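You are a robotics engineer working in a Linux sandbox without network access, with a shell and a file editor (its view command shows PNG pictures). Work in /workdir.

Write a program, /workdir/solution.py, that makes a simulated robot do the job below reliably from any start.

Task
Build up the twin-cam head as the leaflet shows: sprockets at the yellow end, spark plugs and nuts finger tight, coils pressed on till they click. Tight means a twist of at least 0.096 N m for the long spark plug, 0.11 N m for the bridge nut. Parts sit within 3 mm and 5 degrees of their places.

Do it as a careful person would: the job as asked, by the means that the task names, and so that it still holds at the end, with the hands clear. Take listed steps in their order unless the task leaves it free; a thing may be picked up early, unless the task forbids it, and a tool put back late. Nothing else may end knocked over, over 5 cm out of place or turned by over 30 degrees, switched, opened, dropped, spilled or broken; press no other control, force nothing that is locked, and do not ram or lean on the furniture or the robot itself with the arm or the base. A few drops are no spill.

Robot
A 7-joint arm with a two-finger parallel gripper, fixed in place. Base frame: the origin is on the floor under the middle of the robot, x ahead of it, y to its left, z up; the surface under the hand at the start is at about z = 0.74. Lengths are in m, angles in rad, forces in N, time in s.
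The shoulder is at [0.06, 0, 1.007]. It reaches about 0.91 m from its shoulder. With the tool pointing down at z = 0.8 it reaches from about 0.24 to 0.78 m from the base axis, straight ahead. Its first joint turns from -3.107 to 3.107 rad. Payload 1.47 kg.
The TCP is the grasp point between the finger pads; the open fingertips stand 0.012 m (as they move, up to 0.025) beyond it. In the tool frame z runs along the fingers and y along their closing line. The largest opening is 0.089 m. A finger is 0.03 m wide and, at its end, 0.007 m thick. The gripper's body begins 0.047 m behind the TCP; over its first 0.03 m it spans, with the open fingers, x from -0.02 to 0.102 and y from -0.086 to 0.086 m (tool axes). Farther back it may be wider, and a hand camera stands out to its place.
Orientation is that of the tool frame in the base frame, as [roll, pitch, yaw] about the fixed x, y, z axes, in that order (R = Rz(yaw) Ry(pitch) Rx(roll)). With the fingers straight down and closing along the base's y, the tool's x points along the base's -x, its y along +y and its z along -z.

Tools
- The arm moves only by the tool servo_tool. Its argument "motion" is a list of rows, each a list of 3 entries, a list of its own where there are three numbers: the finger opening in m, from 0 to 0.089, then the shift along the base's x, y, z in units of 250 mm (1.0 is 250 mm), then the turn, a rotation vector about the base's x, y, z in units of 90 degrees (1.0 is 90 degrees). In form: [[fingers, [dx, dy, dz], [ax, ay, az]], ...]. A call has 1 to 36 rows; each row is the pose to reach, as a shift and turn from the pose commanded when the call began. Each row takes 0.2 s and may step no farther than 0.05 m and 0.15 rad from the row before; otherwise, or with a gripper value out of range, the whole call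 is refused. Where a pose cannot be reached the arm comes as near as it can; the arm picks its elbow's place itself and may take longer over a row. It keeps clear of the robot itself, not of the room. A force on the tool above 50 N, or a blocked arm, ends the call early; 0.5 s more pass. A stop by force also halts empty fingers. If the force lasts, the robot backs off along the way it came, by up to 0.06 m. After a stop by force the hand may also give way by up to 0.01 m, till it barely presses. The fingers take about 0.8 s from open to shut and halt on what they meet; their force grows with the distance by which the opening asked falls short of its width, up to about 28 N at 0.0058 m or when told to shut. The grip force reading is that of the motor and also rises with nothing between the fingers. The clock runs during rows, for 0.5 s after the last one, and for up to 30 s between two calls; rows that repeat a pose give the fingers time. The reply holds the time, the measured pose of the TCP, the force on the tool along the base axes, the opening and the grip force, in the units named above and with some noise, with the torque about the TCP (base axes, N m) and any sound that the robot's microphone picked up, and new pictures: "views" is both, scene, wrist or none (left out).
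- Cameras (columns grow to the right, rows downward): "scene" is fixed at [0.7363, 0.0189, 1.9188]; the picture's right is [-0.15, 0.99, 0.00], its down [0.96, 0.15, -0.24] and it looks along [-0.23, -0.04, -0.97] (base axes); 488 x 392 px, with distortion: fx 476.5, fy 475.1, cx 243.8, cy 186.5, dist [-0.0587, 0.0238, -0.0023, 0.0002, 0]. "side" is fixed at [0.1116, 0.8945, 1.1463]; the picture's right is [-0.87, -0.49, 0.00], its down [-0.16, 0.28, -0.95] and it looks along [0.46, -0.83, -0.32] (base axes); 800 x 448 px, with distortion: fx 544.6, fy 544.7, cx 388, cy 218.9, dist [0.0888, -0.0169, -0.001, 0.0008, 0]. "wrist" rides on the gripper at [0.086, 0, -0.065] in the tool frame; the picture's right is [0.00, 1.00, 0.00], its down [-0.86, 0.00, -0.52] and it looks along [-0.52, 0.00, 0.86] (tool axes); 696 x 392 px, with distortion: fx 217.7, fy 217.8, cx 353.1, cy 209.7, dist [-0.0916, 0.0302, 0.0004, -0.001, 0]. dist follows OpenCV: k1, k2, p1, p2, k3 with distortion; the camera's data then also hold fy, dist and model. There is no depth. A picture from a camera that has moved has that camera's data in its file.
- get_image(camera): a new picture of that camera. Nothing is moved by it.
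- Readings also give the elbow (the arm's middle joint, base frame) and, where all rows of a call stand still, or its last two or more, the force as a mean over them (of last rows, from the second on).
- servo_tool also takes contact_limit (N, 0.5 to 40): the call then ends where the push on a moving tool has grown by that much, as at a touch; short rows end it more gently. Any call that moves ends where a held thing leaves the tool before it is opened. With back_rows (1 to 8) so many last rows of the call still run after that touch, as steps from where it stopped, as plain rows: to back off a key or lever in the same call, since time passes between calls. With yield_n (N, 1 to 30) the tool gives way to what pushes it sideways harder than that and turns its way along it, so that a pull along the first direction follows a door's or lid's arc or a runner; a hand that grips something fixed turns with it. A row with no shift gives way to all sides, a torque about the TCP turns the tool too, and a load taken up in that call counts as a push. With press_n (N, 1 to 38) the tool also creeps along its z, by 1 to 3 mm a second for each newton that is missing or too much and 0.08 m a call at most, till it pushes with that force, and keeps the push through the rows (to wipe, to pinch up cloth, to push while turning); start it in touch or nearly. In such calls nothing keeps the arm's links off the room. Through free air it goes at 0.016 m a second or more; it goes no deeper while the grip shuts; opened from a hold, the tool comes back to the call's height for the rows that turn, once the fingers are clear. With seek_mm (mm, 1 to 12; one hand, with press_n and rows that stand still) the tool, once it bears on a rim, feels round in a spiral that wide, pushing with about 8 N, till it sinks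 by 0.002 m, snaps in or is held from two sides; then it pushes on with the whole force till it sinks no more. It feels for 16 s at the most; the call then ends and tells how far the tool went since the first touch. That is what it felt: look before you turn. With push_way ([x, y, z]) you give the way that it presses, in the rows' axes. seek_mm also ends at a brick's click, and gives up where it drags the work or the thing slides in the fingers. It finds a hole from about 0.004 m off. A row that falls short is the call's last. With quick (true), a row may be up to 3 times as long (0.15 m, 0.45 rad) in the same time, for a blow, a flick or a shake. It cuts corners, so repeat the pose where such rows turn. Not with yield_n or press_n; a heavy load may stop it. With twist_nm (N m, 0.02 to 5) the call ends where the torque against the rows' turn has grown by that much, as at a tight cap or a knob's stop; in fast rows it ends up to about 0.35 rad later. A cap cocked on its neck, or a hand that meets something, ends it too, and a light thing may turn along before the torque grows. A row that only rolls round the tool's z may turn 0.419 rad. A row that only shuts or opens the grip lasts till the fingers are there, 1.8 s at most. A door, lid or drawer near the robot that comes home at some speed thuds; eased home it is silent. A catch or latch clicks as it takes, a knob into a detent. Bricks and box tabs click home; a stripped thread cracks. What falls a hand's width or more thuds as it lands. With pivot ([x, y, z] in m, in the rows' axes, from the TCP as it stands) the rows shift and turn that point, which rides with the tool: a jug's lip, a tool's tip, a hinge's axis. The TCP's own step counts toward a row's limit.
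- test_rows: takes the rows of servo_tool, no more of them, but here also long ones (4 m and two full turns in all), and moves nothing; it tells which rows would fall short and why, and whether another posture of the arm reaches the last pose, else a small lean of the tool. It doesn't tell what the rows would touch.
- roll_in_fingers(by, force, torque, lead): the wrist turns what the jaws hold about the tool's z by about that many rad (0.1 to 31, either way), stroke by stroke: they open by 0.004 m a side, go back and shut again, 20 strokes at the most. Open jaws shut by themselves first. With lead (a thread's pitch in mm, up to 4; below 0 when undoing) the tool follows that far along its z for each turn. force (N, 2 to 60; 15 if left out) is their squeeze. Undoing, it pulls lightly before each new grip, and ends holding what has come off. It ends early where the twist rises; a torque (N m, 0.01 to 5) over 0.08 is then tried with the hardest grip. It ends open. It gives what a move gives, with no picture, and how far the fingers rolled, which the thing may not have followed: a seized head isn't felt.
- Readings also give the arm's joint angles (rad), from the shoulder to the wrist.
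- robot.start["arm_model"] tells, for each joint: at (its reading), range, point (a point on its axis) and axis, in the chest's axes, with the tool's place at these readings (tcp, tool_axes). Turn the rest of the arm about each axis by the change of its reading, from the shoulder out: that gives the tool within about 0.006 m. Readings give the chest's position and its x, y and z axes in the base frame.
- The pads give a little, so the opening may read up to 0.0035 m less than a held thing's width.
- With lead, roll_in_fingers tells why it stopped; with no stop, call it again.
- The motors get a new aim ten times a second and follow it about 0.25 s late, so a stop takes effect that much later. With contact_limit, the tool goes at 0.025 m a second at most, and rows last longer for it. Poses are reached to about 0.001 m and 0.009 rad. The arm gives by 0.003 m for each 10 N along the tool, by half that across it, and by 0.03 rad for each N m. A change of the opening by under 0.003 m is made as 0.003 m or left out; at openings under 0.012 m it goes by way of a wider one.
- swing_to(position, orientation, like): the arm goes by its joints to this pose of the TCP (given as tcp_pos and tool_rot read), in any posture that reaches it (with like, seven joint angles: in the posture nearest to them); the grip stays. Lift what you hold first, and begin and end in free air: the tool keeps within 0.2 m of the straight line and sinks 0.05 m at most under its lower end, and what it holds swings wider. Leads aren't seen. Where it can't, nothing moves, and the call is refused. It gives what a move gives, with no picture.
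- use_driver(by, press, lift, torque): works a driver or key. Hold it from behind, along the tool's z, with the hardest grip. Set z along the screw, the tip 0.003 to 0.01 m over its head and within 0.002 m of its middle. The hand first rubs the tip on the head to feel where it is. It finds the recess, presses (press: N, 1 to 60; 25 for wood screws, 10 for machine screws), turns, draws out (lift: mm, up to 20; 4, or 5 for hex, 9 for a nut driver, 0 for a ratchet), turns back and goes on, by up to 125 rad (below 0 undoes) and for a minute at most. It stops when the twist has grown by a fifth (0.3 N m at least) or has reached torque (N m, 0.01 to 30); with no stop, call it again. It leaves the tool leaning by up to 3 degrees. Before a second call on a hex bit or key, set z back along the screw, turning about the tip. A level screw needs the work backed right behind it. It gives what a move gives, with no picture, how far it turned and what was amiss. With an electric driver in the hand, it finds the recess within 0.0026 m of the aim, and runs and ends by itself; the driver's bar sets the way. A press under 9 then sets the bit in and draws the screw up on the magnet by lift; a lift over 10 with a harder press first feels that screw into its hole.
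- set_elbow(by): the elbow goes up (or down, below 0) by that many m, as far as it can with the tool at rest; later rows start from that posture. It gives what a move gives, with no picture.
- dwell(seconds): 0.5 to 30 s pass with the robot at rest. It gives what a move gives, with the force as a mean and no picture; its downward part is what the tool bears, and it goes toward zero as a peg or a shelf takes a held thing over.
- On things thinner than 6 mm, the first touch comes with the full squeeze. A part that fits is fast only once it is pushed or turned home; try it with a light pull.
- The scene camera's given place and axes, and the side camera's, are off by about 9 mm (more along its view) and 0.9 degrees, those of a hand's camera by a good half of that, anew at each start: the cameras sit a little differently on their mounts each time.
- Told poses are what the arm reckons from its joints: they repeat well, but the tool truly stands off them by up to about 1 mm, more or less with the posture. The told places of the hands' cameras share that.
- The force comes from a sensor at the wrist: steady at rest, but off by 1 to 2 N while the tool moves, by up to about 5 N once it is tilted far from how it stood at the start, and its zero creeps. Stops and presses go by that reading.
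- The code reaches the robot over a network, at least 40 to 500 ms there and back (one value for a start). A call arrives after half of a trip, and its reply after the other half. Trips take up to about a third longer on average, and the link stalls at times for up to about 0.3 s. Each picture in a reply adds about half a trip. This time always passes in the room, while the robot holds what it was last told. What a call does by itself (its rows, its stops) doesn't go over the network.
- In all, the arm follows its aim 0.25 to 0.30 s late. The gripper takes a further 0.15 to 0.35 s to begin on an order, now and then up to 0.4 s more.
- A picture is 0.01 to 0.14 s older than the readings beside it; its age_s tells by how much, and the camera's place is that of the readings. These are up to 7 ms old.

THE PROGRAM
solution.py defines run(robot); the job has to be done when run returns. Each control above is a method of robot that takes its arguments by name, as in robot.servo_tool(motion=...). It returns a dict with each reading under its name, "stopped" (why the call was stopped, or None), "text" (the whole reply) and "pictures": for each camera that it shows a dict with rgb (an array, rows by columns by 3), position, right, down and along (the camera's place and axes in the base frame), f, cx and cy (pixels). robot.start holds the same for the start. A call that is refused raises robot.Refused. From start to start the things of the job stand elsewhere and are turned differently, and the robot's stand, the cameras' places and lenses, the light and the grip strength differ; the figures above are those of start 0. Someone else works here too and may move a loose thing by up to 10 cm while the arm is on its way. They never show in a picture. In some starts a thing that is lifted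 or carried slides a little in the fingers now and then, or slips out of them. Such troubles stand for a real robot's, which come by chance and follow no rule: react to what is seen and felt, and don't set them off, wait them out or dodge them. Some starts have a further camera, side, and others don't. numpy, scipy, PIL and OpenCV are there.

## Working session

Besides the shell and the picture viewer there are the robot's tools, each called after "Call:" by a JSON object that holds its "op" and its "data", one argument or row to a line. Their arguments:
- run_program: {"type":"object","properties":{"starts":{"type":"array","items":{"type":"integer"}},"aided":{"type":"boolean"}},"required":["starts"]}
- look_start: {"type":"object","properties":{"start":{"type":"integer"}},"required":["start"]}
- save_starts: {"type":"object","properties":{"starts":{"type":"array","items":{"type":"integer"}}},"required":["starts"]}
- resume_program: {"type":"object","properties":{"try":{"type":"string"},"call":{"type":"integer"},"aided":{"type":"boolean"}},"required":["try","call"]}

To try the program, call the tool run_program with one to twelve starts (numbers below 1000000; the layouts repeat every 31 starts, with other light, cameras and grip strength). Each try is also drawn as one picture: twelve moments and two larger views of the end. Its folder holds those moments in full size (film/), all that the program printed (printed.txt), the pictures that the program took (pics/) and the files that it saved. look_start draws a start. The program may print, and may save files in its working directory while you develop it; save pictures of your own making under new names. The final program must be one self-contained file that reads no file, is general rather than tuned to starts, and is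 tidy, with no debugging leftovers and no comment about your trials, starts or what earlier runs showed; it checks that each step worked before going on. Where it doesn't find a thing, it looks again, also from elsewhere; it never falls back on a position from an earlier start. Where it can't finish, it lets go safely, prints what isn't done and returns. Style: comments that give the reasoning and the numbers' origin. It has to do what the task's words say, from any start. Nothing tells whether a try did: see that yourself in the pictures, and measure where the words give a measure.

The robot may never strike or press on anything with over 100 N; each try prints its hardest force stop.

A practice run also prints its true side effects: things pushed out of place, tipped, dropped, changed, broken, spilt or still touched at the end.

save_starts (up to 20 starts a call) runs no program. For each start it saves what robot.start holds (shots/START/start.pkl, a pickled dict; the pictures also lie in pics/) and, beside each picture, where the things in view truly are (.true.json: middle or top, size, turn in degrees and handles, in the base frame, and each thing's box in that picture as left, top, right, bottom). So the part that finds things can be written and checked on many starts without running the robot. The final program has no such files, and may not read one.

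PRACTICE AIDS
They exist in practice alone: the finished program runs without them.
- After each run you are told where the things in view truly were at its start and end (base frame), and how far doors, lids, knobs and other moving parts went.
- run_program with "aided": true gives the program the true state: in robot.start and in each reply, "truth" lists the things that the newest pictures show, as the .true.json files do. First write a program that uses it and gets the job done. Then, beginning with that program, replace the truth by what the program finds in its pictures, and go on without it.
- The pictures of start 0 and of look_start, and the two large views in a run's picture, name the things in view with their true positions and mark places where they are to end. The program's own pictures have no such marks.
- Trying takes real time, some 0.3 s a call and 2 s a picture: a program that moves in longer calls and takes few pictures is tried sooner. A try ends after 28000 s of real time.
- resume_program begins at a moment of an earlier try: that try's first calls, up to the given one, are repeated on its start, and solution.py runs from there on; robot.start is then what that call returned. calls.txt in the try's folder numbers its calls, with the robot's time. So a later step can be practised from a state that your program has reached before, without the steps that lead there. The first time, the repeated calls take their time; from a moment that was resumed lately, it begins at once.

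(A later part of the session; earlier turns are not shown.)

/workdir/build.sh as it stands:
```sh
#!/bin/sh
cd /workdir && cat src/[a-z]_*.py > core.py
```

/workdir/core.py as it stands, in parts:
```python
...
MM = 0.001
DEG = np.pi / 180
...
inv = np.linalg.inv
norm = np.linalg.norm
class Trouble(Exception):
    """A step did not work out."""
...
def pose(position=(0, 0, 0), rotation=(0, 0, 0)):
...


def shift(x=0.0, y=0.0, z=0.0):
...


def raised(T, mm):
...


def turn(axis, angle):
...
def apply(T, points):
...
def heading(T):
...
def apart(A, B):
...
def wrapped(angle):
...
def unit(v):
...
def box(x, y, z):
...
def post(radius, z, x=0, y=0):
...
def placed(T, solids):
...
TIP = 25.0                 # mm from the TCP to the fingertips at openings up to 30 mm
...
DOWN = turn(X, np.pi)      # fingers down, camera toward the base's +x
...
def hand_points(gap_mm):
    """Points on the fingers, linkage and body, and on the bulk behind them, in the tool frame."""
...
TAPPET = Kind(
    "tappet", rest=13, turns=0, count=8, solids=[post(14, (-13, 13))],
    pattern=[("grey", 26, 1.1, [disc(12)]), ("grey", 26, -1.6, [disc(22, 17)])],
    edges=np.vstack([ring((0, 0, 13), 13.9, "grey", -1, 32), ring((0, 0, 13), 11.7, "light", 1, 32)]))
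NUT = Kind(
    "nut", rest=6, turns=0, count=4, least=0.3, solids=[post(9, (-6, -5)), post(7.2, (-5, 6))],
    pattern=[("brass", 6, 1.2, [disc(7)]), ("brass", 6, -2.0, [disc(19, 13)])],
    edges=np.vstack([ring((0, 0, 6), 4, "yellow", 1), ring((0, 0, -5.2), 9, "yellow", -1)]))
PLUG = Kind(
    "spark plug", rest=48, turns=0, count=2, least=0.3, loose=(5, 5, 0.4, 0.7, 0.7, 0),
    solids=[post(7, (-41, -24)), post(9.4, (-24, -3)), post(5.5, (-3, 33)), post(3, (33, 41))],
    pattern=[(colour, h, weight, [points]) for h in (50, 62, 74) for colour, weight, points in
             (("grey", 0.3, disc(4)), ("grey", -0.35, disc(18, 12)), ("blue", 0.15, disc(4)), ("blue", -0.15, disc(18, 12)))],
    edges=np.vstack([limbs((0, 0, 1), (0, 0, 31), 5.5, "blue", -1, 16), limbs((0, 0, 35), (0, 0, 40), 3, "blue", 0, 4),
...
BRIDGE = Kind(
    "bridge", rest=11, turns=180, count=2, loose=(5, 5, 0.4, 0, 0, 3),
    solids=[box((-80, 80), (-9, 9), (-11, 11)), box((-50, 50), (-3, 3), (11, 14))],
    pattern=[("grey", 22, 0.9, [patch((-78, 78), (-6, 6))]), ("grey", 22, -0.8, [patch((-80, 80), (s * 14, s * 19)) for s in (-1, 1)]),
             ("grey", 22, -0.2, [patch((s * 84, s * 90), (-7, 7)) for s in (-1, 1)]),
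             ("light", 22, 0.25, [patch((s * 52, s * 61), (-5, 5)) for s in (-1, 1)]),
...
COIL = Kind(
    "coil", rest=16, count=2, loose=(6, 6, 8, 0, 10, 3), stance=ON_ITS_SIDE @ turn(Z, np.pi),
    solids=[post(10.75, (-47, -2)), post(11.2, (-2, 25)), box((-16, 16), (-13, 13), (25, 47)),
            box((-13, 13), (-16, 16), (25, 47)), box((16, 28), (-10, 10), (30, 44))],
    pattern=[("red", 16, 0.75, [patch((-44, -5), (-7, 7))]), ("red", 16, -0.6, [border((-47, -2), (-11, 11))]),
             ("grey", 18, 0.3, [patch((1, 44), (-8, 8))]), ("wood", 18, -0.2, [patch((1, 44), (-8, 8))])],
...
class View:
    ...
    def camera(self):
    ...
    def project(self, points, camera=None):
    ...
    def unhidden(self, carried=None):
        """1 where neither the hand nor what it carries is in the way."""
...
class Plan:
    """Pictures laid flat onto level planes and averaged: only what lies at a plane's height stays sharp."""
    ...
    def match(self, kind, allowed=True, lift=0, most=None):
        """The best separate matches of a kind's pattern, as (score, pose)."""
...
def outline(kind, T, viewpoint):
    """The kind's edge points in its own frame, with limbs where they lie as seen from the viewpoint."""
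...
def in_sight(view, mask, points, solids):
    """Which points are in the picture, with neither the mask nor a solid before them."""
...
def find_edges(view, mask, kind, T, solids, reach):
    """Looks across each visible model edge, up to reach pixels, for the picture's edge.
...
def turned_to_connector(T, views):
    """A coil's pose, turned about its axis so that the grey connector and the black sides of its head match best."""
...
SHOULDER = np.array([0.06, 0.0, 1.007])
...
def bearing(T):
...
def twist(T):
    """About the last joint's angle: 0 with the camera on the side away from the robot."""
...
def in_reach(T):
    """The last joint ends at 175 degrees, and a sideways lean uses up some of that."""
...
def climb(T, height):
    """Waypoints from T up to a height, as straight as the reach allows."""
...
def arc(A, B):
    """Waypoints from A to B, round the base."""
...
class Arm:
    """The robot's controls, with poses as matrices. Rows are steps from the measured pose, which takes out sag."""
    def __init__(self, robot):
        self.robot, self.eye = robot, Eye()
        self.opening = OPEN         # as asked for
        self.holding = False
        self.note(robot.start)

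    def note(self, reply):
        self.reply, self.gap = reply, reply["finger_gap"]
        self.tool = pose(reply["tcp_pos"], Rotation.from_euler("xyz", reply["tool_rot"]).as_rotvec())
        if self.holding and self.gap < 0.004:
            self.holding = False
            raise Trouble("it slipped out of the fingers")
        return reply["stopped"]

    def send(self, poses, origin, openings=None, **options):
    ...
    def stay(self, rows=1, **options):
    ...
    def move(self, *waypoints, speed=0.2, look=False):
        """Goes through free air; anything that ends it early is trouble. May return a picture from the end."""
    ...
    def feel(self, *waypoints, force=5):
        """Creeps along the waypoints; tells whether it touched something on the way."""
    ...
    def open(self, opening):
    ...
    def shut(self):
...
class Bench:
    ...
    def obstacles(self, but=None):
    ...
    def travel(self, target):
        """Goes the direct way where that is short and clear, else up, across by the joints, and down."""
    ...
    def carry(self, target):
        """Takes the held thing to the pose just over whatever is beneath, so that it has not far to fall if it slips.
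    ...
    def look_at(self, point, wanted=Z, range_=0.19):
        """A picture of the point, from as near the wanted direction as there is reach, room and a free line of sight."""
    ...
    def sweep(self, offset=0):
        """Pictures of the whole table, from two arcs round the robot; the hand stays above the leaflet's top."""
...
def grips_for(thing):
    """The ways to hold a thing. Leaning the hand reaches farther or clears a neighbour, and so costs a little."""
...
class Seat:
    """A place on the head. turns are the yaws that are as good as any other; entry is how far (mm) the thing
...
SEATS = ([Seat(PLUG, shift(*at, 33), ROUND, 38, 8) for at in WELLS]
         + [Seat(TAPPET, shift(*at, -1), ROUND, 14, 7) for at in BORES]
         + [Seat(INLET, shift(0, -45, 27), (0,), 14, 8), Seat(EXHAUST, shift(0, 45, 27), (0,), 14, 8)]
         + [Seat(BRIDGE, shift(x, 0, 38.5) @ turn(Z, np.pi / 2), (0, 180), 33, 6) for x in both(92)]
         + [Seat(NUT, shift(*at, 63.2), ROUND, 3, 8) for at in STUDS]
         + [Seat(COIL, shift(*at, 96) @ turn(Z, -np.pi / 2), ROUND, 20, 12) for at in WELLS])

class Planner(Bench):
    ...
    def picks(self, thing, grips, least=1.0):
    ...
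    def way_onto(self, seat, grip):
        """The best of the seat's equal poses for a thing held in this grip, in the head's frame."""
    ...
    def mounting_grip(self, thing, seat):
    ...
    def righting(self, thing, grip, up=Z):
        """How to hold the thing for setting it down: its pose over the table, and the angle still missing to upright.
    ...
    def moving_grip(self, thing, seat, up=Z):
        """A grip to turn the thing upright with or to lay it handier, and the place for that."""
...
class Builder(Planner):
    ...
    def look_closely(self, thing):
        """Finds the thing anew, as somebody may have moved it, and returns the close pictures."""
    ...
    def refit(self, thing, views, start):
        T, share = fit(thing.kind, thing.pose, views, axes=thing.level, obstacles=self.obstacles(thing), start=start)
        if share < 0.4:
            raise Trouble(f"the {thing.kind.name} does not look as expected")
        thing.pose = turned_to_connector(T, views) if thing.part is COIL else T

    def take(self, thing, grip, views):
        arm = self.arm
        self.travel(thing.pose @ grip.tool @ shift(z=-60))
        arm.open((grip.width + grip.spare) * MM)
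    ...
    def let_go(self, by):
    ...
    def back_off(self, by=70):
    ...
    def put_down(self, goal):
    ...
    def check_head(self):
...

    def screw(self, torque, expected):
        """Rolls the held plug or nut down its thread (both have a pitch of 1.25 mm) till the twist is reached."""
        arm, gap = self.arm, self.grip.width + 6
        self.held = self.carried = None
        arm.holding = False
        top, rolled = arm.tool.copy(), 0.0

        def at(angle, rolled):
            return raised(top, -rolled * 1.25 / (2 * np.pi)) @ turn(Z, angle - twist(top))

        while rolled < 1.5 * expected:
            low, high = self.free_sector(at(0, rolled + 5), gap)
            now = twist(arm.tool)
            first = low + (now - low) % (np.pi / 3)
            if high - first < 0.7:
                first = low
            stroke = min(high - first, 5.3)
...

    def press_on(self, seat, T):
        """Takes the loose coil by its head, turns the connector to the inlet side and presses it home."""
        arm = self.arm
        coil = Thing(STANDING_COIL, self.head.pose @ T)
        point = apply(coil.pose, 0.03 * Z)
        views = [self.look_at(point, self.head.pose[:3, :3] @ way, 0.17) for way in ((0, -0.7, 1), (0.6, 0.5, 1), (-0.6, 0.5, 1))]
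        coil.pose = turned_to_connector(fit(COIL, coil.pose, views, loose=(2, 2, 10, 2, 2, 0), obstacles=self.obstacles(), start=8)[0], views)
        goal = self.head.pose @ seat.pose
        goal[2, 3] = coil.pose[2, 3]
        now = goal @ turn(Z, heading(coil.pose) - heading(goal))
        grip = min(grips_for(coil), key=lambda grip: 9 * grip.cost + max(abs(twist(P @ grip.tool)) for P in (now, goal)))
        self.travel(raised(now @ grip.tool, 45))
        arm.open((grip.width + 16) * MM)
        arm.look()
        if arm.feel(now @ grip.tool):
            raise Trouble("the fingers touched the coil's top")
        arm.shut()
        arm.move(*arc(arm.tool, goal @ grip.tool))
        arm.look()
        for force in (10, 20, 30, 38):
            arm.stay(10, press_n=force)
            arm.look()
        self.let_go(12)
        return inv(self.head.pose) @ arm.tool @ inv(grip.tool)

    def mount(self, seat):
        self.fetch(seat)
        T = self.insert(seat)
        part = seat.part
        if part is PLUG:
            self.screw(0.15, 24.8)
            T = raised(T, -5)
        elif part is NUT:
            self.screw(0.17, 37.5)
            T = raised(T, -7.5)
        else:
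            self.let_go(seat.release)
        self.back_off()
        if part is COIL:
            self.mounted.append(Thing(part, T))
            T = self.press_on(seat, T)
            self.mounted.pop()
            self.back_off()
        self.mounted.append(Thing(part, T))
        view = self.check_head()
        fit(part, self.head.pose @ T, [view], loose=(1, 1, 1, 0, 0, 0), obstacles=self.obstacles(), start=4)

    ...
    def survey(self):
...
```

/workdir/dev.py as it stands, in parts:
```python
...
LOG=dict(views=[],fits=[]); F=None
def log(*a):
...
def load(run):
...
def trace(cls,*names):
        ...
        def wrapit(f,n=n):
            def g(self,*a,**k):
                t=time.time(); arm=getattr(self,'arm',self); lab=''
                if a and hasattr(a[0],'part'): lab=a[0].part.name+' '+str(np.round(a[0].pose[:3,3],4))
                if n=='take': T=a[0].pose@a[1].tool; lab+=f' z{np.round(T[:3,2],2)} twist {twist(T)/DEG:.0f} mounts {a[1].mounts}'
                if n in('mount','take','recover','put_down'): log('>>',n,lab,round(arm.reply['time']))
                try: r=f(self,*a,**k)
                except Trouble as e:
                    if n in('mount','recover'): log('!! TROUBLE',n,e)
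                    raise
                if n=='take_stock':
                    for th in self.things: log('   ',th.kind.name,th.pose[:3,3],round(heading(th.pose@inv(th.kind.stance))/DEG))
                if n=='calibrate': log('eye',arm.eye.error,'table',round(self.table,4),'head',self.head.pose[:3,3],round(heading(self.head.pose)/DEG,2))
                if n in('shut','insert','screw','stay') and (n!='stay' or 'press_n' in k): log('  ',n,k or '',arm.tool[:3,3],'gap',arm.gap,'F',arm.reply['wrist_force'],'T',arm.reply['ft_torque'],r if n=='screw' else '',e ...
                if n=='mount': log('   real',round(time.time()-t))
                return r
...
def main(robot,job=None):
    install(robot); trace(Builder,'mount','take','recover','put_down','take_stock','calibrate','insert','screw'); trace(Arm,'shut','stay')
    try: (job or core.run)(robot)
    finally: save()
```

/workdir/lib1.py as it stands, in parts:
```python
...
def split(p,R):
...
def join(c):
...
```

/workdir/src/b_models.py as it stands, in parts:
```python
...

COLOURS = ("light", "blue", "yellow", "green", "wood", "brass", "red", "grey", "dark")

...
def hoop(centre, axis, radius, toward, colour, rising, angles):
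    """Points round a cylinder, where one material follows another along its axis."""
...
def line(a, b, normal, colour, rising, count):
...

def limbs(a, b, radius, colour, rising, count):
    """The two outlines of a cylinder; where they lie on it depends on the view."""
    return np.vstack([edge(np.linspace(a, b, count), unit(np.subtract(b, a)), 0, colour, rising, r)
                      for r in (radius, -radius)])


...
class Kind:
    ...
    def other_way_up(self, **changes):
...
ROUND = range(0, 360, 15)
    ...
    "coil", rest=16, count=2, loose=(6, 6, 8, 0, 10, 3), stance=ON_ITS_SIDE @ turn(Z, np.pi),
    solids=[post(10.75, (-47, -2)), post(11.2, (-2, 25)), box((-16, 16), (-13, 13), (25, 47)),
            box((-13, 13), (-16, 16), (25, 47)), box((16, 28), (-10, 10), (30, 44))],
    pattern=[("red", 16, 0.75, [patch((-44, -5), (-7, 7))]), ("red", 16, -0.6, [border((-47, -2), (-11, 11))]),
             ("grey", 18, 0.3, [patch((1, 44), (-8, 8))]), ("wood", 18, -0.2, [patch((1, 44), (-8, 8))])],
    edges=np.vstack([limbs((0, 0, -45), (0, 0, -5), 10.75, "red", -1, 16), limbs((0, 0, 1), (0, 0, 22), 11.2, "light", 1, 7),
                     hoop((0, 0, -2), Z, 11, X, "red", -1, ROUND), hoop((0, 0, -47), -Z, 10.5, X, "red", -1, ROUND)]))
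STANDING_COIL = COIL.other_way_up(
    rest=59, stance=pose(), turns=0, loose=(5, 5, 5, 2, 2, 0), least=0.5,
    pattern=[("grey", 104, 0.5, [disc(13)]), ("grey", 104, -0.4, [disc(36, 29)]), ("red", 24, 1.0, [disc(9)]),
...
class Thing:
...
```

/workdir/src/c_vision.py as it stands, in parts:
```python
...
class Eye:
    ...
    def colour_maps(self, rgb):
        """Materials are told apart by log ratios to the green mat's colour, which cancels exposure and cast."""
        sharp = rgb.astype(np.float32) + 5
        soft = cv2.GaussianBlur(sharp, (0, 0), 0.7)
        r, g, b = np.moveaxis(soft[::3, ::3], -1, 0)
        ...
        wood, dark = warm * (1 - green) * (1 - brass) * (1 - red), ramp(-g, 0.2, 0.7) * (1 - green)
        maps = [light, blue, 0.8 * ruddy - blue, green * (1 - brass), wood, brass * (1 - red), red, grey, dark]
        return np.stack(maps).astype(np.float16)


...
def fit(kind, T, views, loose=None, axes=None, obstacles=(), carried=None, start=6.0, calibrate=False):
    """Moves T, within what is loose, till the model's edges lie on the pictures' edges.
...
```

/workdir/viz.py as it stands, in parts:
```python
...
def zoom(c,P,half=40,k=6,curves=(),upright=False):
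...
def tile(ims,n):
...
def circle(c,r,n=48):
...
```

View /workdir/v/a.png

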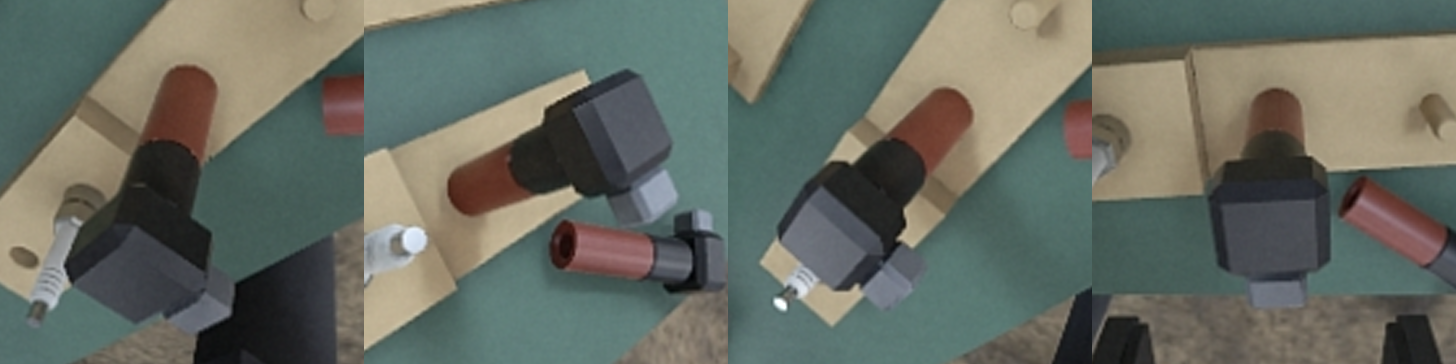

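```bash
cd /workdir && cat > ov.py <<'EOF'
from dev import *
import viz
def overlay(v,kind,T,half=60,k=4,obst=(),extra=(),centre=None,edges=True):
    P=T[:3,3] if centre is None else centre
    im=viz.zoom(v,P,half=half,k=k); uv0=v.project(P)
    def dot(q,c,r=1):
        for p in (q-uv0+half)*k: cv2.circle(im,(int(round(p[0])),int(round(p[1]))),r,c,-1)
    if edges:
        own,_,_=outline(kind,T,v.camera[:3,3]); pts=apply(T,own); m=v.unhidden()
        seen=in_sight(v,m,pts,placed(T,kind.solids)+list(obst))
        dot(v.project(pts[seen]),(0,255,255))
        o,uv,ac,n=find_edges(v,m,kind,T,placed(T,kind.solids)+list(obst),3)
        dot(uv,(255,0,255))
    for C in extra: dot(v.project(apply(T,np.array(C)*MM)),(0,255,0))
    return im
def poly(pts,n=8):
    pts=np.array(pts,float); return np.vstack([np.linspace(a,b,n,endpoint=False) for a,b in zip(pts,np.roll(pts,-1,0))])
def rect(x,y,z): return poly([(x[0],y[0],z),(x[1],y[0],z),(x[1],y[1],z),(x[0],y[1],z)])
EOF
cat > t6.py <<'EOF'
from ov import *
L,V,eye=load('015_start1')
T=pose((.3830,-.3176,.7999),Z*(-176*DEG))
ex=[rect((-13,13),(-13,13),47),rect((-16,16),(-16,16),44),rect((16,27),(-8,8),43)]
ims=[overlay(V[i],COIL,T,half=60,k=4,extra=ex,centre=T[:3,3]+.02*Z) for i in (50,51,53)]
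L,V,eye=load('015_start0')
T=pose((.5697,-.0106,.8959),Z*(-178*DEG))
ims+=[overlay(V[i],COIL,T,half=60,k=4,extra=ex,centre=T[:3,3]+.02*Z) for i in (26,27,28)]
cv2.imwrite('v/a.png',viz.tile(ims,3))
EOF
python t6.py
```

```text
(no output)
```

View /workdir/v/a.png

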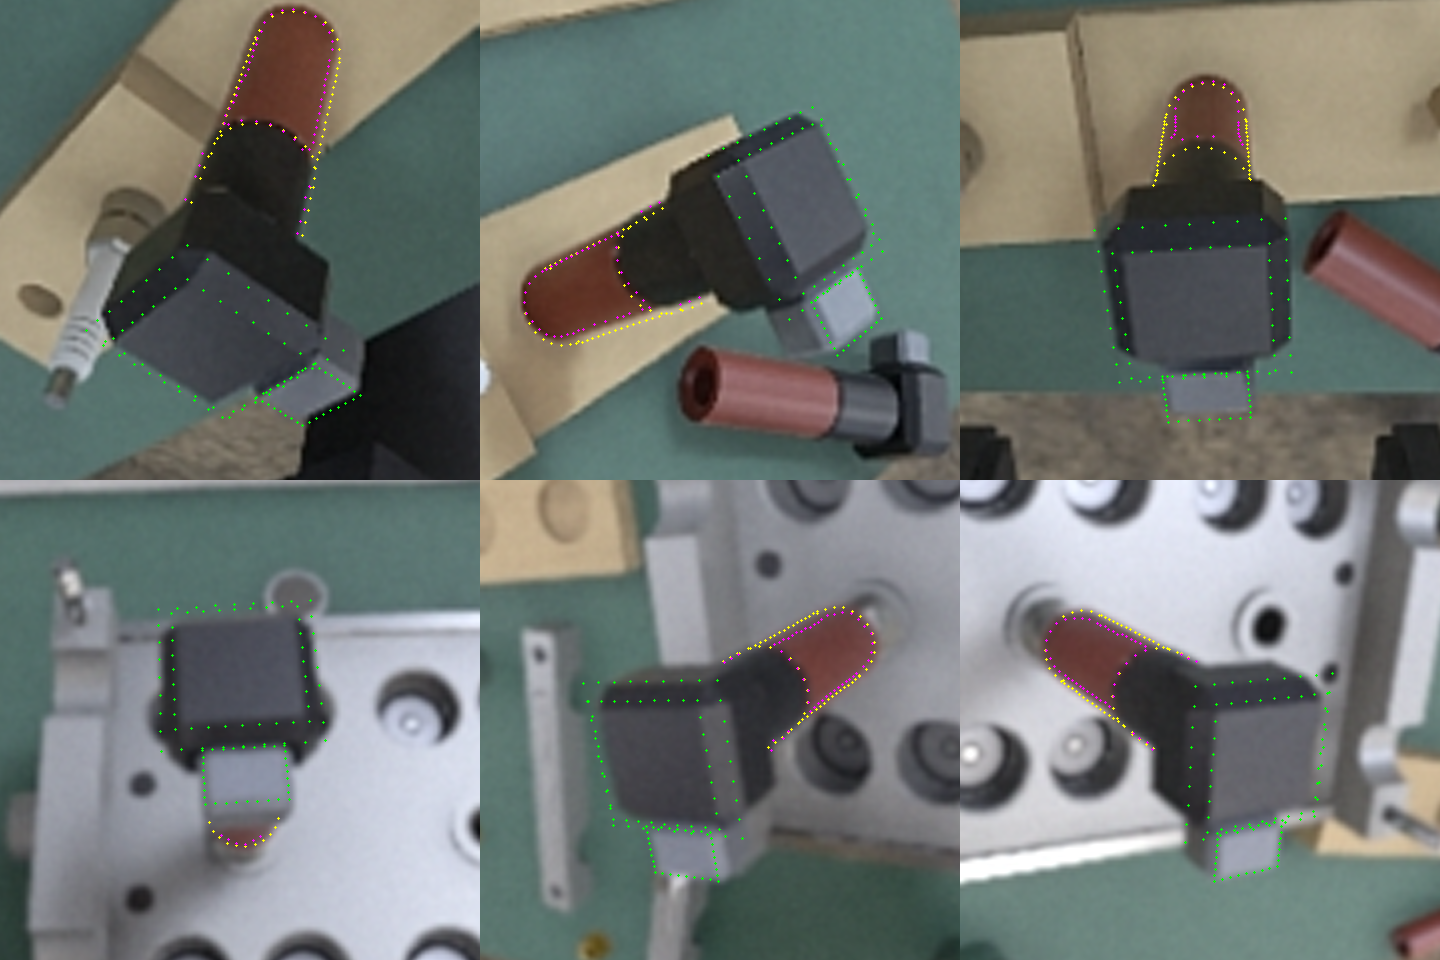

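```bash
cd /workdir && cat > t6.py <<'EOF'
from ov import *
L,V,eye=load('015_start0')
print(V[43].truth,V[44].truth)
ims=[V[i].rgb[:,:,::-1] for i in (38,39,43,44)]
cv2.imwrite('v/a.png',viz.tile(ims,2))
EOF
python t6.py; tail -5 runs/015_start0/printed.txt
```

```text
[{'name': 'bucket tappet', 'centre': [0.437, -0.518, 0.768], 'size': [0.028, 0.028, 0.026], 'yaw': 21.0, 'tilt': 166, 'foot_top_z': [0.751, 0.786]}, {'name': 'bucket tappet', 'centre': [0.596, 0.421, 0.753], 'size': [0.028, 0.028, 0.026], 'yaw': -119.0, 'tilt': 0, 'foot_top_z': [0.74, 0.766]}, {'name': 'bucket tappet', 'centre': [0.74, 0.245, 0.753], 'size': [0.028, 0.028, 0.026], 'yaw': -10.0, 'tilt': 0, 'foot_top_z': [0.74, 0.766]}, {'name': 'bucket tappet', 'centre': [0.521, 0.437, 0.753], 'size': [0.028, 0.028, 0.026], 'yaw': -101.0, 'tilt': 0, 'foot_top_z': [0.74, 0.766]}, {'name': 'bucket tappet', 'centre': [0.749, 0.332, 0.753], 'size': [0.028, 0.028, 0.026], 'yaw': 41.0, 'tilt': 0, 'foot_top_z': [0.74, 0.766]}, {'name': 'bucket tappet', 'centre': [0.398, -0.013, 0.753], 'size': [0.028, 0.028, 0.026], 'yaw': -34.0, 'tilt': 0, 'foot_top_z': [0.74, 0.766]}, {'name': 'bucket tappet', 'centre': [0.724, 0.45, 0.753], 'size': [0.028, 0.028, 0.026], 'yaw': 107.0, 'tilt': 0, 'foot_top_z': [0.74, 0.766]}, {'name': 'bucket tappet', 'centre': [0.696, -0.037, 0.753], 'size': [0.028, 0.028, 0.026], 'yaw': 117.0, 'tilt': 0, 'foot_top_z': [0.74, 0.766]}, {'name': 'inlet camshaft', 'centre': [0.614, -0.33, 0.783], 'size': [0.246, 0.071, 0.071], 'yaw': -90.0, 'tilt': 0, 'foot_top_z': [0.748, 0.819]}, {'name': 'exhaust camshaft', 'centre': [0.704, -0.321, 0.783], 'size': [0.229, 0.071, 0.071], 'yaw': -90.0, 'tilt': 0, 'foot_top_z': [0.748, 0.819]}, {'name': 'cam bridge', 'centre': [0.437, 0.123, 0.752], 'size': [0.018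, 0.16, 0.025], 'yaw': -106.0, 'tilt': 0, 'foot_top_z': [0.74, 0.765]}, {'name': 'cam bridge', 'centre': [0.476, 0.196, 0.752], 'size': [0.018, 0.16, 0.025], 'yaw': 80.0, 'tilt': 0, 'foot_top_z': [0.74, 0.765]}, {'name': 'long spark plug', 'centre': [0.57, -0.01, 0.848], 'size': [0.019, 0.019, 0.082], 'yaw': -66.0, 'tilt': 0, 'foot_top_z': [0.807, 0.889]}, {'name': 'long spark plug', 'centre': [0.45, -0.272, 0.788], 'size': [0.019, 0.019, 0.082], 'yaw': -101.0, 'tilt': 0, 'foot_top_z': [0.747, 0.829]}, {'name': 'pencil coil', 'centre': [0.362, -0.318, 0.76], 'size': [0.032, 0.043, 0.094], 'yaw': -170.0, 'tilt': 87, 'foot_top_z': [0.736, 0.784]}, {'name': 'pencil coil', 'centre': [0.564, -0.01, 0.894], 'size': [0.032, 0.043, 0.094], 'yaw': -90.0, 'tilt': 0, 'foot_top_z': [0.847, 0.941]}] []
    b.take(th,grip,views); b.put_down(goal); settle(b,th); shots(b,th,tag)
                                                           ~~~~~^^^^^^^^^^
  File "/workdir/exp1.py", line 14, in shots
    t=min((t for t in b.arm.reply['truth'] if th.kind.name.split()[-1] in t['name']),key=lambda t:norm(np.array(t['centre'])-P)); log('truth',t)
ValueError: min() iterable argument is empty
```

View /workdir/v/a.png

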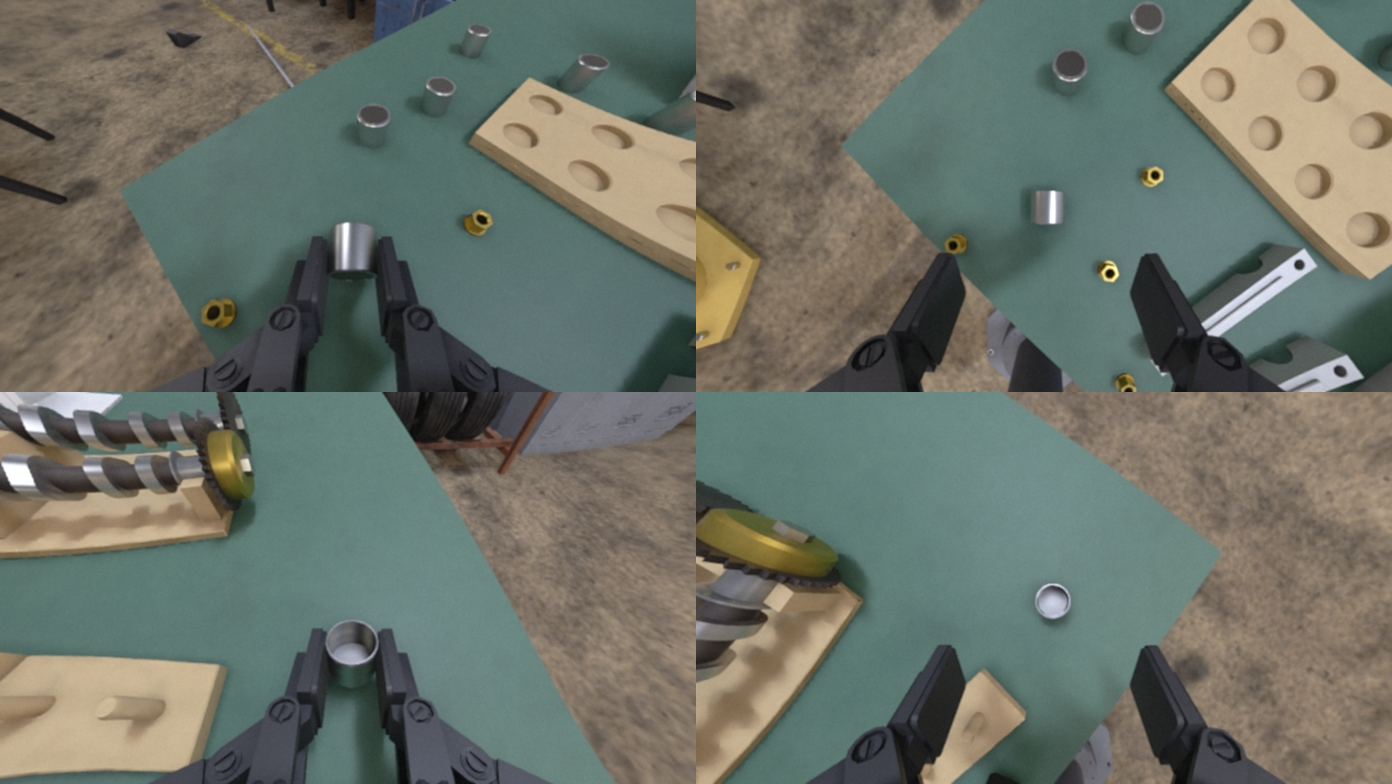

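```bash
cd /workdir && awk 'NR>=1' runs/015_start1/calls.txt | grep -n "" | sed -n '1,3p'; grep -n roll_in runs/015_start1/calls.txt | cut -c1-220 | sed -n '1,45p'; grep -n "t=60[6-9]\|t=61" runs/015_start1/calls.txt | cut -c1-300 | head
```

```text
1:1 4.9 s servo_tool
2:2 6.0 s servo_tool
3:3 8.3 s swing_to
59:59 178.5 s roll_in_fingers
201:201 531.6 s roll_in_fingers
203:203 540.4 s roll_in_fingers
205:205 549.3 s roll_in_fingers
207:207 563.9 s roll_in_fingers
253:253 722.8 s roll_in_fingers
255:255 732.0 s roll_in_fingers
257:257 740.8 s roll_in_fingers
259:259 749.9 s roll_in_fingers
261:261 758.8 s roll_in_fingers
263:263 767.5 s roll_in_fingers
265:265 776.6 s roll_in_fingers
267:267 785.5 s roll_in_fingers
269:269 794.9 s roll_in_fingers
271:271 803.7 s roll_in_fingers
273:273 812.5 s roll_in_fingers
275:275 822.0 s roll_in_fingers
277:277 830.0 s roll_in_fingers
279:279 838.0 s roll_in_fingers
281:281 846.0 s roll_in_fingers
283:283 860.8 s roll_in_fingers
```

```bash
cd /workdir && python - <<'EOF'
import re
def sub(path,a,b):
    s=open(path).read(); assert s.count(a)==1,(path,a,s.count(a)); open(path,'w').write(s.replace(a,b))
sub('src/b_models.py','''COLOURS = ("light", "blue", "yellow", "green",''','''COLOURS = ("light", "blue", "yellow", "rosy", "green",''')
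sub('src/c_vision.py','''0.8 * ruddy - blue, green''','''0.8 * ruddy - blue, ruddy - 1.5 * light, green''')
sub('src/b_models.py','''def limbs(a, b''','''def rectangle(x, y, z, colour, rising, count):
    """The four sides of a level face, short of its corners."""
    return np.vstack([line((x[0] + 2, at, z), (x[1] - 2, at, z), out, colour, rising, count) for at, out in zip(y, (-Y, Y))]
                     + [line((at, y[0] + 2, z), (at, y[1] - 2, z), out, colour, rising, count) for at, out in zip(x, (-X, X))])


def limbs(a, b''')
sub('src/b_models.py','''    solids=[post(10.75, (-47, -2)), post(11.2, (-2, 25)), box((-16, 16), (-13, 13), (25, 47)),
            box((-13, 13), (-16, 16), (25, 47)), box((16, 28), (-10, 10), (30, 44))],''','''    solids=[post(10.75, (-47, -2)), post(11.2, (-2, 25)), box((-16, 16), (-13, 13), (26, 46)),
            box((-13, 13), (-16, 16), (26, 46)), box((16, 27), (-8, 8), (29, 43))],''')
sub('src/b_models.py','''    edges=np.vstack([limbs((0, 0, -45), (0, 0, -5), 10.75, "red", -1, 16), limbs((0, 0, 1), (0, 0, 22), 11.2, "light", 1, 7),
                     hoop((0, 0, -2), Z, 11, X, "red", -1, ROUND), hoop((0, 0, -47), -Z, 10.5, X, "red", -1, ROUND)]))
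STANDING_COIL = COIL.other_way_up(
    rest=59, stance=pose(), turns=0, loose=(5, 5, 5, 2, 2, 0), least=0.5,''','''    edges=np.vstack([limbs((0, 0, -45), (0, 0, -5), 10.75, "rosy", -1, 16), limbs((0, 0, 1), (0, 0, 22), 11.2, "light", 1, 7),
                     hoop((0, 0, -2), Z, 11, X, "rosy", -1, ROUND), hoop((0, 0, -47), -Z, 10.5, X, "rosy", -1, ROUND)]))
STANDING_COIL = COIL.other_way_up(
    rest=59, stance=pose(), turns=0, loose=(5, 5, 5, 2, 2, 0), least=0.5,
    edges=np.vstack([COIL.edges, rectangle((-12, 12), (-12, 12), 47, "light", 0, 8), rectangle((16, 27), (-8, 8), 43, "light", 0, 5)]),''')
EOF
./build.sh; cat > t6.py <<'EOF'
from ov import *
ims=[]
for run,vs,T in (('015_start1',(50,51,52,53),pose((.3830,-.3176,.7999),Z*(-166*DEG))),('015_start0',(26,27,28,29),pose((.5697,-.0106,.8959),Z*(-168*DEG)))):
    L,V,eye=load(run)
    for vv in (vs[:3],vs[:1],vs[1:2],vs[2:3],vs[3:],vs):
        T2,s=fit(STANDING_COIL,T,[V[i] for i in vv],loose=(3,3,3,1,1,10),start=4); print(vv,T2[:3,3],round(heading(T2)/DEG,1),round(s,2))
    ims+=[overlay(V[i],STANDING_COIL,T2,half=60,k=3,centre=T[:3,3]+.02*Z) for i in vs]
cv2.imwrite('v/a.png',viz.tile(ims,4))
L,V,eye=load('015_start0')
f=L['fits'][50]; T2,s=fit(COIL,f['T'],[V[i] for i in f['views']],axes=Thing(COIL,f['T']).level,start=3); print(T2[:3,3]-f['T'][:3,3],s)
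print(fit(STANDING_COIL,pose((.5697,-.0106,.895),Z*np.pi),[V[35]],loose=(1,1,1,1,1,10),start=4))
EOF
python t6.py
```

```text
(50, 51, 52) [ 0.3841 -0.3179  0.7994] -176.2 0.8
(50,) [ 0.384  -0.3175  0.7992] -176.6 0.8
(51,) [ 0.3843 -0.3178  0.7995] -174.5 0.81
(52,) [ 0.3839 -0.3185  0.7995] -177.7 0.8
(53,) [ 0.3848 -0.3181  0.8001] -174.6 0.83
(50, 51, 52, 53) [ 0.3841 -0.318   0.7994] -175.1 0.8
(26, 27, 28) [ 0.5693 -0.0108  0.8952] -175.9 0.82
(26,) [ 0.5689 -0.0101  0.8955] -174.9 0.79
(27,) [ 0.5692 -0.0108  0.8952] -177.8 0.85
(28,) [ 0.5695 -0.0108  0.8951] -176.1 0.88
(29,) [ 0.5697 -0.0109  0.8956] -175.9 0.8
(26, 27, 28, 29) [ 0.5694 -0.0109  0.8951] -176.0 0.8
[-0.     -0.0004  0.0001] 0.9087837837837838
(array([[-0.999 ,  0.0426,  0.0157,  0.5705],
       [-0.0426, -0.9991,  0.0004, -0.0108],
       [ 0.0157, -0.0003,  0.9999,  0.8954],
       [ 0.    ,  0.    ,  0.    ,  1.    ]]), np.float64(0.704225352112676))
```

View /workdir/v/a.png

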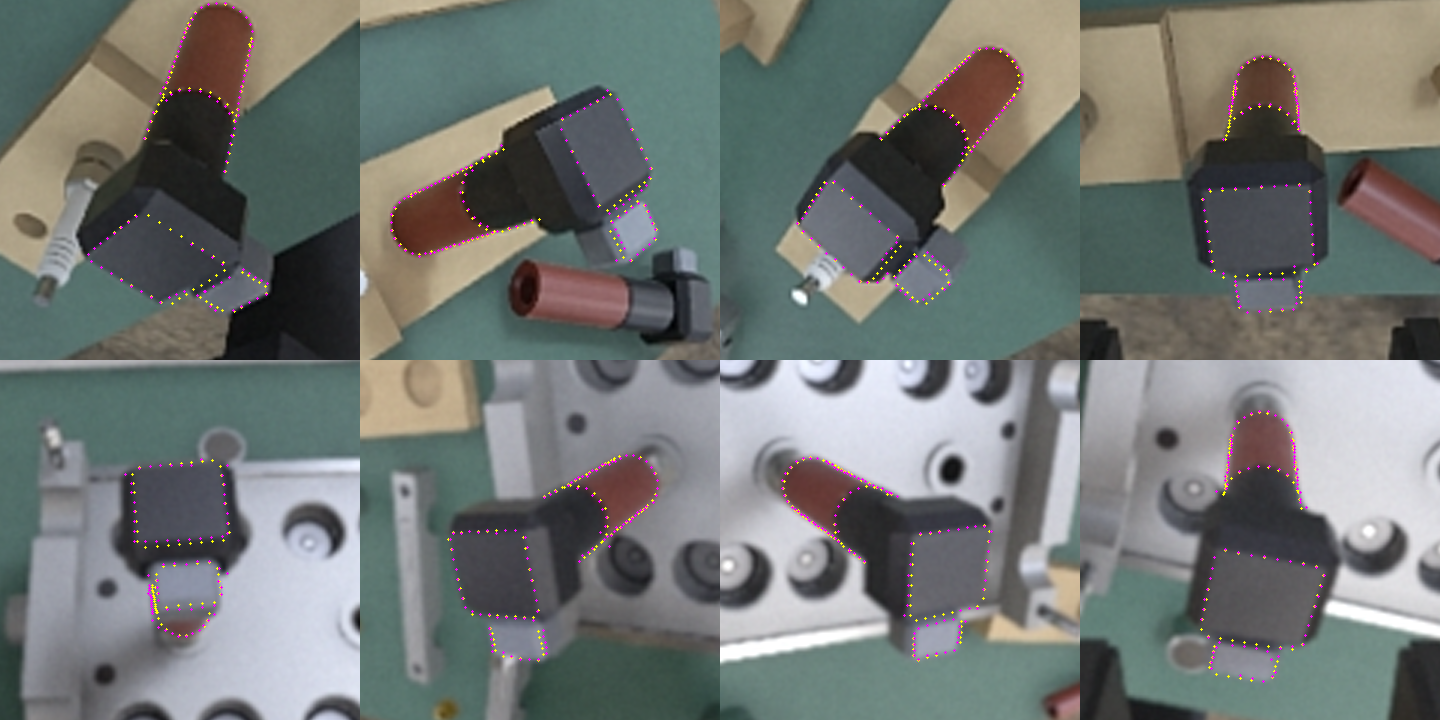

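```bash
cd /workdir && cat > t6.py <<'EOF'
from ov import *
for run,vs,P in (('015_start1',(50,51,52,53),(.3830,-.3176,.7999)),('015_start0',(26,27,28,29),(.5697,-.0106,.8959)),('015_start0',(35,),(.5697,-.0106,.8949))):
    L,V,eye=load(run)
    for a in (-165,-178,-190):
        T2,s=fit(STANDING_COIL,pose(P,Z*a*DEG),[V[i] for i in vs],loose=(3,3,3,1,1,10),start=4); 
        T3,s=fit(STANDING_COIL,T2,[V[i] for i in vs],loose=(3,3,3,1,1,10),start=2); print(vs,T2[:3,3],round(heading(T2)/DEG,1),round(heading(T3)/DEG,1),round(s,2))
EOF
python t6.py
python - <<'EOF'
def sub(path,a,b):
    s=open(path).read(); assert s.count(a)==1,(path,a,s.count(a)); open(path,'w').write(s.replace(a,b))
sub('src/f_grips.py','Seat(COIL, shift(*at, 96) @ turn(Z, -np.pi / 2), ROUND, 20, 12)','Seat(COIL, shift(*at, 74.5) @ turn(Z, -np.pi / 2), ROUND, 42, 12)')
sub('src/d_arm.py','''        self.holding = False
        self.note(robot.start)''','''        self.holding = False
        self.heard = ""
        self.note(robot.start)''')
sub('src/d_arm.py','''        if self.holding and self.gap < 0.004:''','''        self.heard += "".join(line for line in reply["text"].splitlines() if line.startswith("heard"))
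        if self.holding and self.gap < 0.004:''')
s=open('src/g_job.py').read()
a=s.index('    def press_on('); b=s.index('    def mount(')
s=s[:a]+'''    def line_up(self, coil, goal):
        """Turns the loose coil on its plug, by the flats of its head, till the connector points the right way."""
        arm = self.arm
        for _ in range(4):
            views = [self.look_at(apply(coil.pose, 0.03 * Z), goal[:3, :3] @ way, 0.17) for way in ((0.6, 0.5, 1), (0.6, -0.5, 1))]
            self.refit(coil, views, 4)
            off = wrapped(heading(coil.pose) - heading(goal))
            if abs(off) < 2.5 * DEG:
                return
            # The coil does not give way to the pads, so they have to meet its flats squarely.
            tools = [goal @ turn(Z, off) @ grip.tool for grip in grips_for(coil) if grip.cost == 0]
            ends = [raised(tool @ turn(Z, np.clip(wrapped(twist(tool) + off), -2.6, 2.6) - twist(tool)), 0) for tool in tools]
            tool, end = min(((tool, end) for tool, end in zip(tools, ends) if in_reach(tool)),
                            key=lambda pair: max(abs(twist(pair[0])), abs(twist(pair[1]))))
            self.travel(raised(tool, 45))
            arm.open(0.046)
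            if arm.feel(tool):
                raise Trouble("the fingers touched the coil's top")
            arm.shut()
            arm.move(*arc(arm.tool, end))
            arm.settle(end)
            coil.pose = arm.tool @ inv(tool) @ goal @ turn(Z, off)
            self.let_go(14)
            self.back_off()
        raise Trouble("the coil does not line up")

    def press_on(self, coil, **options):
        """Presses the coil home with the shut fingertips, no harder than it takes: pads on its sides would slide."""
        arm = self.arm
        top = pose(apply(coil.pose, (47 + TIP) * MM * Z), Z * bearing(coil.pose)) @ DOWN
        self.travel(raised(top, 30))
        arm.open(0.0)
        arm.feel(raised(top, -6))
        arm.heard = ""
        for force in (15, 23, 31, 38):
            arm.stay(6, press_n=force, **options)
            if "snap" in arm.heard:
                break
        self.back_off()

'''+s[b:]
open('src/g_job.py','w').write(s)
sub('src/g_job.py','''            self.mounted.append(Thing(part, T))
            T = self.press_on(seat, T)
            self.mounted.pop()
            self.back_off()
''','''            coil = Thing(STANDING_COIL, self.head.pose @ T)
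            self.things.append(coil)
            self.line_up(coil, self.head.pose @ seat.pose)
            self.press_on(coil, **(dict(yield_n=3) if seat is SEATS[-1] else {}))
            self.things.remove(coil)
            T, part = raised(seat.pose, -1), STANDING_COIL
''')
sub('src/g_job.py','''        thing.pose = turned_to_connector(T, views) if thing.part is COIL else T
''','''        thing.pose = turned_to_connector(T, views) if thing.part is COIL else T
        if thing.kind is STANDING_COIL:
            for reach in (4, 2):
                thing.pose = fit(thing.kind, thing.pose, views, (3, 3, 3, 1, 1, 10), obstacles=self.obstacles(thing), start=reach)[0]
''')
sub('src/g_job.py','''        if share < 0.4:
            raise Trouble(f"the {thing.kind.name} does not look as expected")''','''        if share < 0.35:
            raise Trouble(f"the {thing.kind.name} does not look as expected")''')
sub('src/g_job.py','''    def screw(self, torque, expected):''','''    def screw(self, torque, expected, higher=0):''')
sub('src/g_job.py','''        top, rolled = arm.tool.copy(), 0.0

        def at(angle, rolled):
            return raised(top, -rolled * 1.25''','''        top, rolled = raised(arm.tool, higher), 0.0

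        def at(angle, rolled):
            return raised(top, -min(rolled, expected) * 1.25''')
sub('src/g_job.py','''self.screw(0.17, 37.5)''','''self.screw(0.17, 37.5, 3)''')
sub('src/g_job.py','''loose=(1, 1, 1, 0, 0, 0), obstacles=self.obstacles(), start=4)''','''loose=(1, 1, 1, 0, 0, 5 * (part is STANDING_COIL)), obstacles=self.obstacles(self.mounted[-1]), start=4)''')
sub('dev.py',"'insert','screw'); trace(Arm","'insert','screw'); trace(Arm")
EOF
./build.sh
cat > exp1.py <<'EOF'
from dev import *
def settle(b,th):
    T=th.pose.copy(); part=th.part
    if part is BRIDGE:
        F=th.level; th.pose=pose(T[:3,3],Z*heading(F))@inv(F)@T; th.pose[2,3]=b.table+.009; return
    a=th.axis; goal=Z*np.sign(a[2]) if abs(a[2])>.7 else unit(a*(1,1,0)); w=np.cross(a,goal)
    th.pose=pose(rotation=unit(w)*np.arcsin(min(norm(w),1)))@T; th.pose[:3,3]=T[:3,3]; th.pose[2,3]=b.table+{TAPPET:.0135,NUT:.0062,PLUG:.008}[part]
def truth_of(b,th):
    P=th.pose[:3,3]; ts=[t for t in b.arm.reply['truth'] if th.kind.name.split()[-1] in t['name'] and norm(np.array(t['centre'])-P)<.09]
    return min(ts,key=lambda t:norm(np.array(t['centre'])-P)) if ts else None
def shots(b,th,tag,n=3):
    v=b.look_at(th.pose[:3,3],range_=.18); P=th.pose[:3,3]; t=None
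    if th.part is NUT:
        m=Plan([v],b.table,P[:2]-.06,P[:2]+.06).match(NUT,most=1,lift=round((P[2]-b.table)/MM-6))
        if m: th.pose[:2,3]=m[0][1][:2,3]
    else:
        t=truth_of(b,th); log('truth',t)
        if t: th.pose[:3,3]=t['centre']+.0009*Z
    vs=[v]+[b.look_at(th.pose[:3,3],Z+.7*np.array([np.cos(a),np.sin(a),0]),.15) for a in (bearing(th.pose)+np.array([.6,2.2,-1.6][:n]))]
    LOG.setdefault('fallen',[]).append(dict(tag=tag,part=th.kind.name,pose=th.pose.copy(),views=[v.index for v in vs],truth=t)); log('FALLEN',tag,th.pose[:3,3],th.axis,[v.index for v in vs])
def lay(b,th,up,tag,views=None):
    grip,goal=b.moving_grip(th,None,up); log('missing',b.righting(th,grip,up)[1]/DEG)
    b.take(th,grip,views); b.put_down(goal); settle(b,th); shots(b,th,tag)
def attempt(b,f,*a):
    try: f(*a)
    except Trouble as e:
        log('!! TROUBLE',e); b.held=b.carried=None; b.arm.holding=False; b.arm.move(*climb(b.arm.tool,1.03))
def near(b,part): return sorted([t for t in b.things if t.part is part and t.stands==(part in(TAPPET,NUT,PLUG)) and t.pose[2,3]<.8],key=lambda t:abs(apart(t.pose,pose(SHOULDER))-.58))
def drop(b,part,P,way,tag):
    """lets go while moving over the point P (head frame)"""
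    th=near(b,part)[0]; vs=b.look_closely(th); seat=[s for s in SEATS if s.part is part][0]; g=b.mounting_grip(th,seat); b.take(th,g,vs)
    T=b.head.pose@shift(*P)@b.way_onto(seat,g); T[:3,3]=apply(b.head.pose,np.array(P)*MM); tool=T@g.tool; d=b.head.pose[:3,:3]@np.array(way)*.02
    b.carry(pose(-2*d)@tool); arm=b.arm; arm.holding=False; t0=arm.tool
    arm.send([pose(d*k)@t0 for k in range(1,5)],t0,[0]+[arm.gap+.012]*3); b.held=b.carried=None; b.back_off()
    th.pose=T.copy(); th.pose[2,3]=(b.table+.08 if abs(P[0])<103 and abs(P[1])<83 else b.table)+part.rest*MM*(part is not PLUG)
    LOG.setdefault('over',[]).append(b.check_head().index); shots(b,th,tag,2); b.things.append(th)
def job(robot):
    b=Builder(Arm(robot)); b.survey()
    if abs(robot.start['tcp_pos'][1]-.1796)<1e-3:
        def turn2(th,n,tag):
            lay(b,th,X,tag+' side',b.look_closely(th))
            if n>1: lay(b,th,-Z,tag+' down')
        ths=near(b,NUT)
        attempt(b,turn2,ths[0],2,'nut'); attempt(b,turn2,ths[1],1,'nut')
        th=near(b,BRIDGE)[0]; attempt(b,lambda:lay(b,th,Y,'bridge side',b.look_closely(th)))
        def plug():
            th=near(b,PLUG)[0]; vs=b.look_closely(th)
            g=next(b.picks(th,[g for g in grips_for(th) if g.tool[2,2]>-.9 and g.tool[2,0]<0])); b.take(th,g,vs)
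            tool=pose((.55,-.47,0),Z*-.7)@DOWN@turn(Y,58*DEG); tool[2,3]=b.table+.003-apply(tool,np.vstack([*hand_points(24),b.carried]))[:,2].min()
            b.put_down(tool@inv(g.tool)); settle(b,th); shots(b,th,'plug')
        attempt(b,plug)
        LOG['over']=[b.check_head().index]
        attempt(b,drop,b,TAPPET,(0,-20,45),(0,1,0),'tappet drop')
        attempt(b,drop,b,TAPPET,(-55,20,85),(1,0,0),'tappet drop high')
        attempt(b,drop,b,NUT,(55,-15,75),(0,1,0),'nut drop')
        attempt(b,drop,b,PLUG,(10,40,75),(1,0,0),'plug drop')
        attempt(b,drop,b,TAPPET,(0,-170,-20),(1,0,0),'tappet mat')
        LOG['sweep2']=[v.index for v in b.sweep()]
    else:
        w=b.way_onto
        def onto(seat,grip):
            if seat is SEATS[-2]: seat=replace(seat,pose=seat.pose@turn(Z,100*DEG))
            return w(seat,grip)
        b.way_onto=onto
        for s in [SEATS[i] for i in (0,1,11,13,17,18,19)]: attempt(b,b.mount,s)
def run(robot): main(robot,job)
EOF
cat solution.py; python -c "
from core import *
for i,s in enumerate(SEATS): print(i,s.part.name,s.pose[:3,3])"
```

```text
(50, 51, 52, 53) [ 0.3842 -0.318   0.7994] -175.1 -175.2 0.8
(50, 51, 52, 53) [ 0.3842 -0.318   0.7994] -175.9 -175.5 0.8
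(50, 51, 52, 53) [ 0.3842 -0.3179  0.7994] -177.4 -176.2 0.8
(26, 27, 28, 29) [ 0.5694 -0.0109  0.8952] -176.0 -176.0 0.8
(26, 27, 28, 29) [ 0.5694 -0.0109  0.8951] -176.1 -176.0 0.8
(26, 27, 28, 29) [ 0.5694 -0.0108  0.8953] -177.3 -176.1 0.81
(35,) [ 0.5699 -0.0113  0.8986] -168.9 -170.3 0.58
(35,) [ 0.5707 -0.0111  0.8966] -177.1 -177.4 0.77
(35,) [ 0.5708 -0.011   0.8988] 180.0 -179.9 0.64
import sys
sys.path.insert(0,'/workdir')
from exp1 import run
0 spark plug [-0.04   0.     0.033]
1 spark plug [0.04  0.    0.033]
2 tappet [-0.022 -0.045 -0.001]
3 tappet [-0.022  0.045 -0.001]
4 tappet [ 0.022 -0.045 -0.001]
5 tappet [ 0.022  0.045 -0.001]
6 tappet [-0.058 -0.045 -0.001]
7 tappet [-0.058  0.045 -0.001]
8 tappet [ 0.058 -0.045 -0.001]
9 tappet [ 0.058  0.045 -0.001]
10 inlet camshaft [ 0.    -0.045  0.027]
11 exhaust camshaft [0.    0.045 0.027]
12 bridge [-0.092   0.      0.0385]
13 bridge [0.092  0.     0.0385]
14 nut [-0.092  -0.0685  0.0632]
15 nut [-0.092   0.0685  0.0632]
16 nut [ 0.092  -0.0685  0.0632]
17 nut [0.092  0.0685 0.0632]
18 coil [-0.04    0.      0.0745]
19 coil [0.04   0.     0.0745]
```

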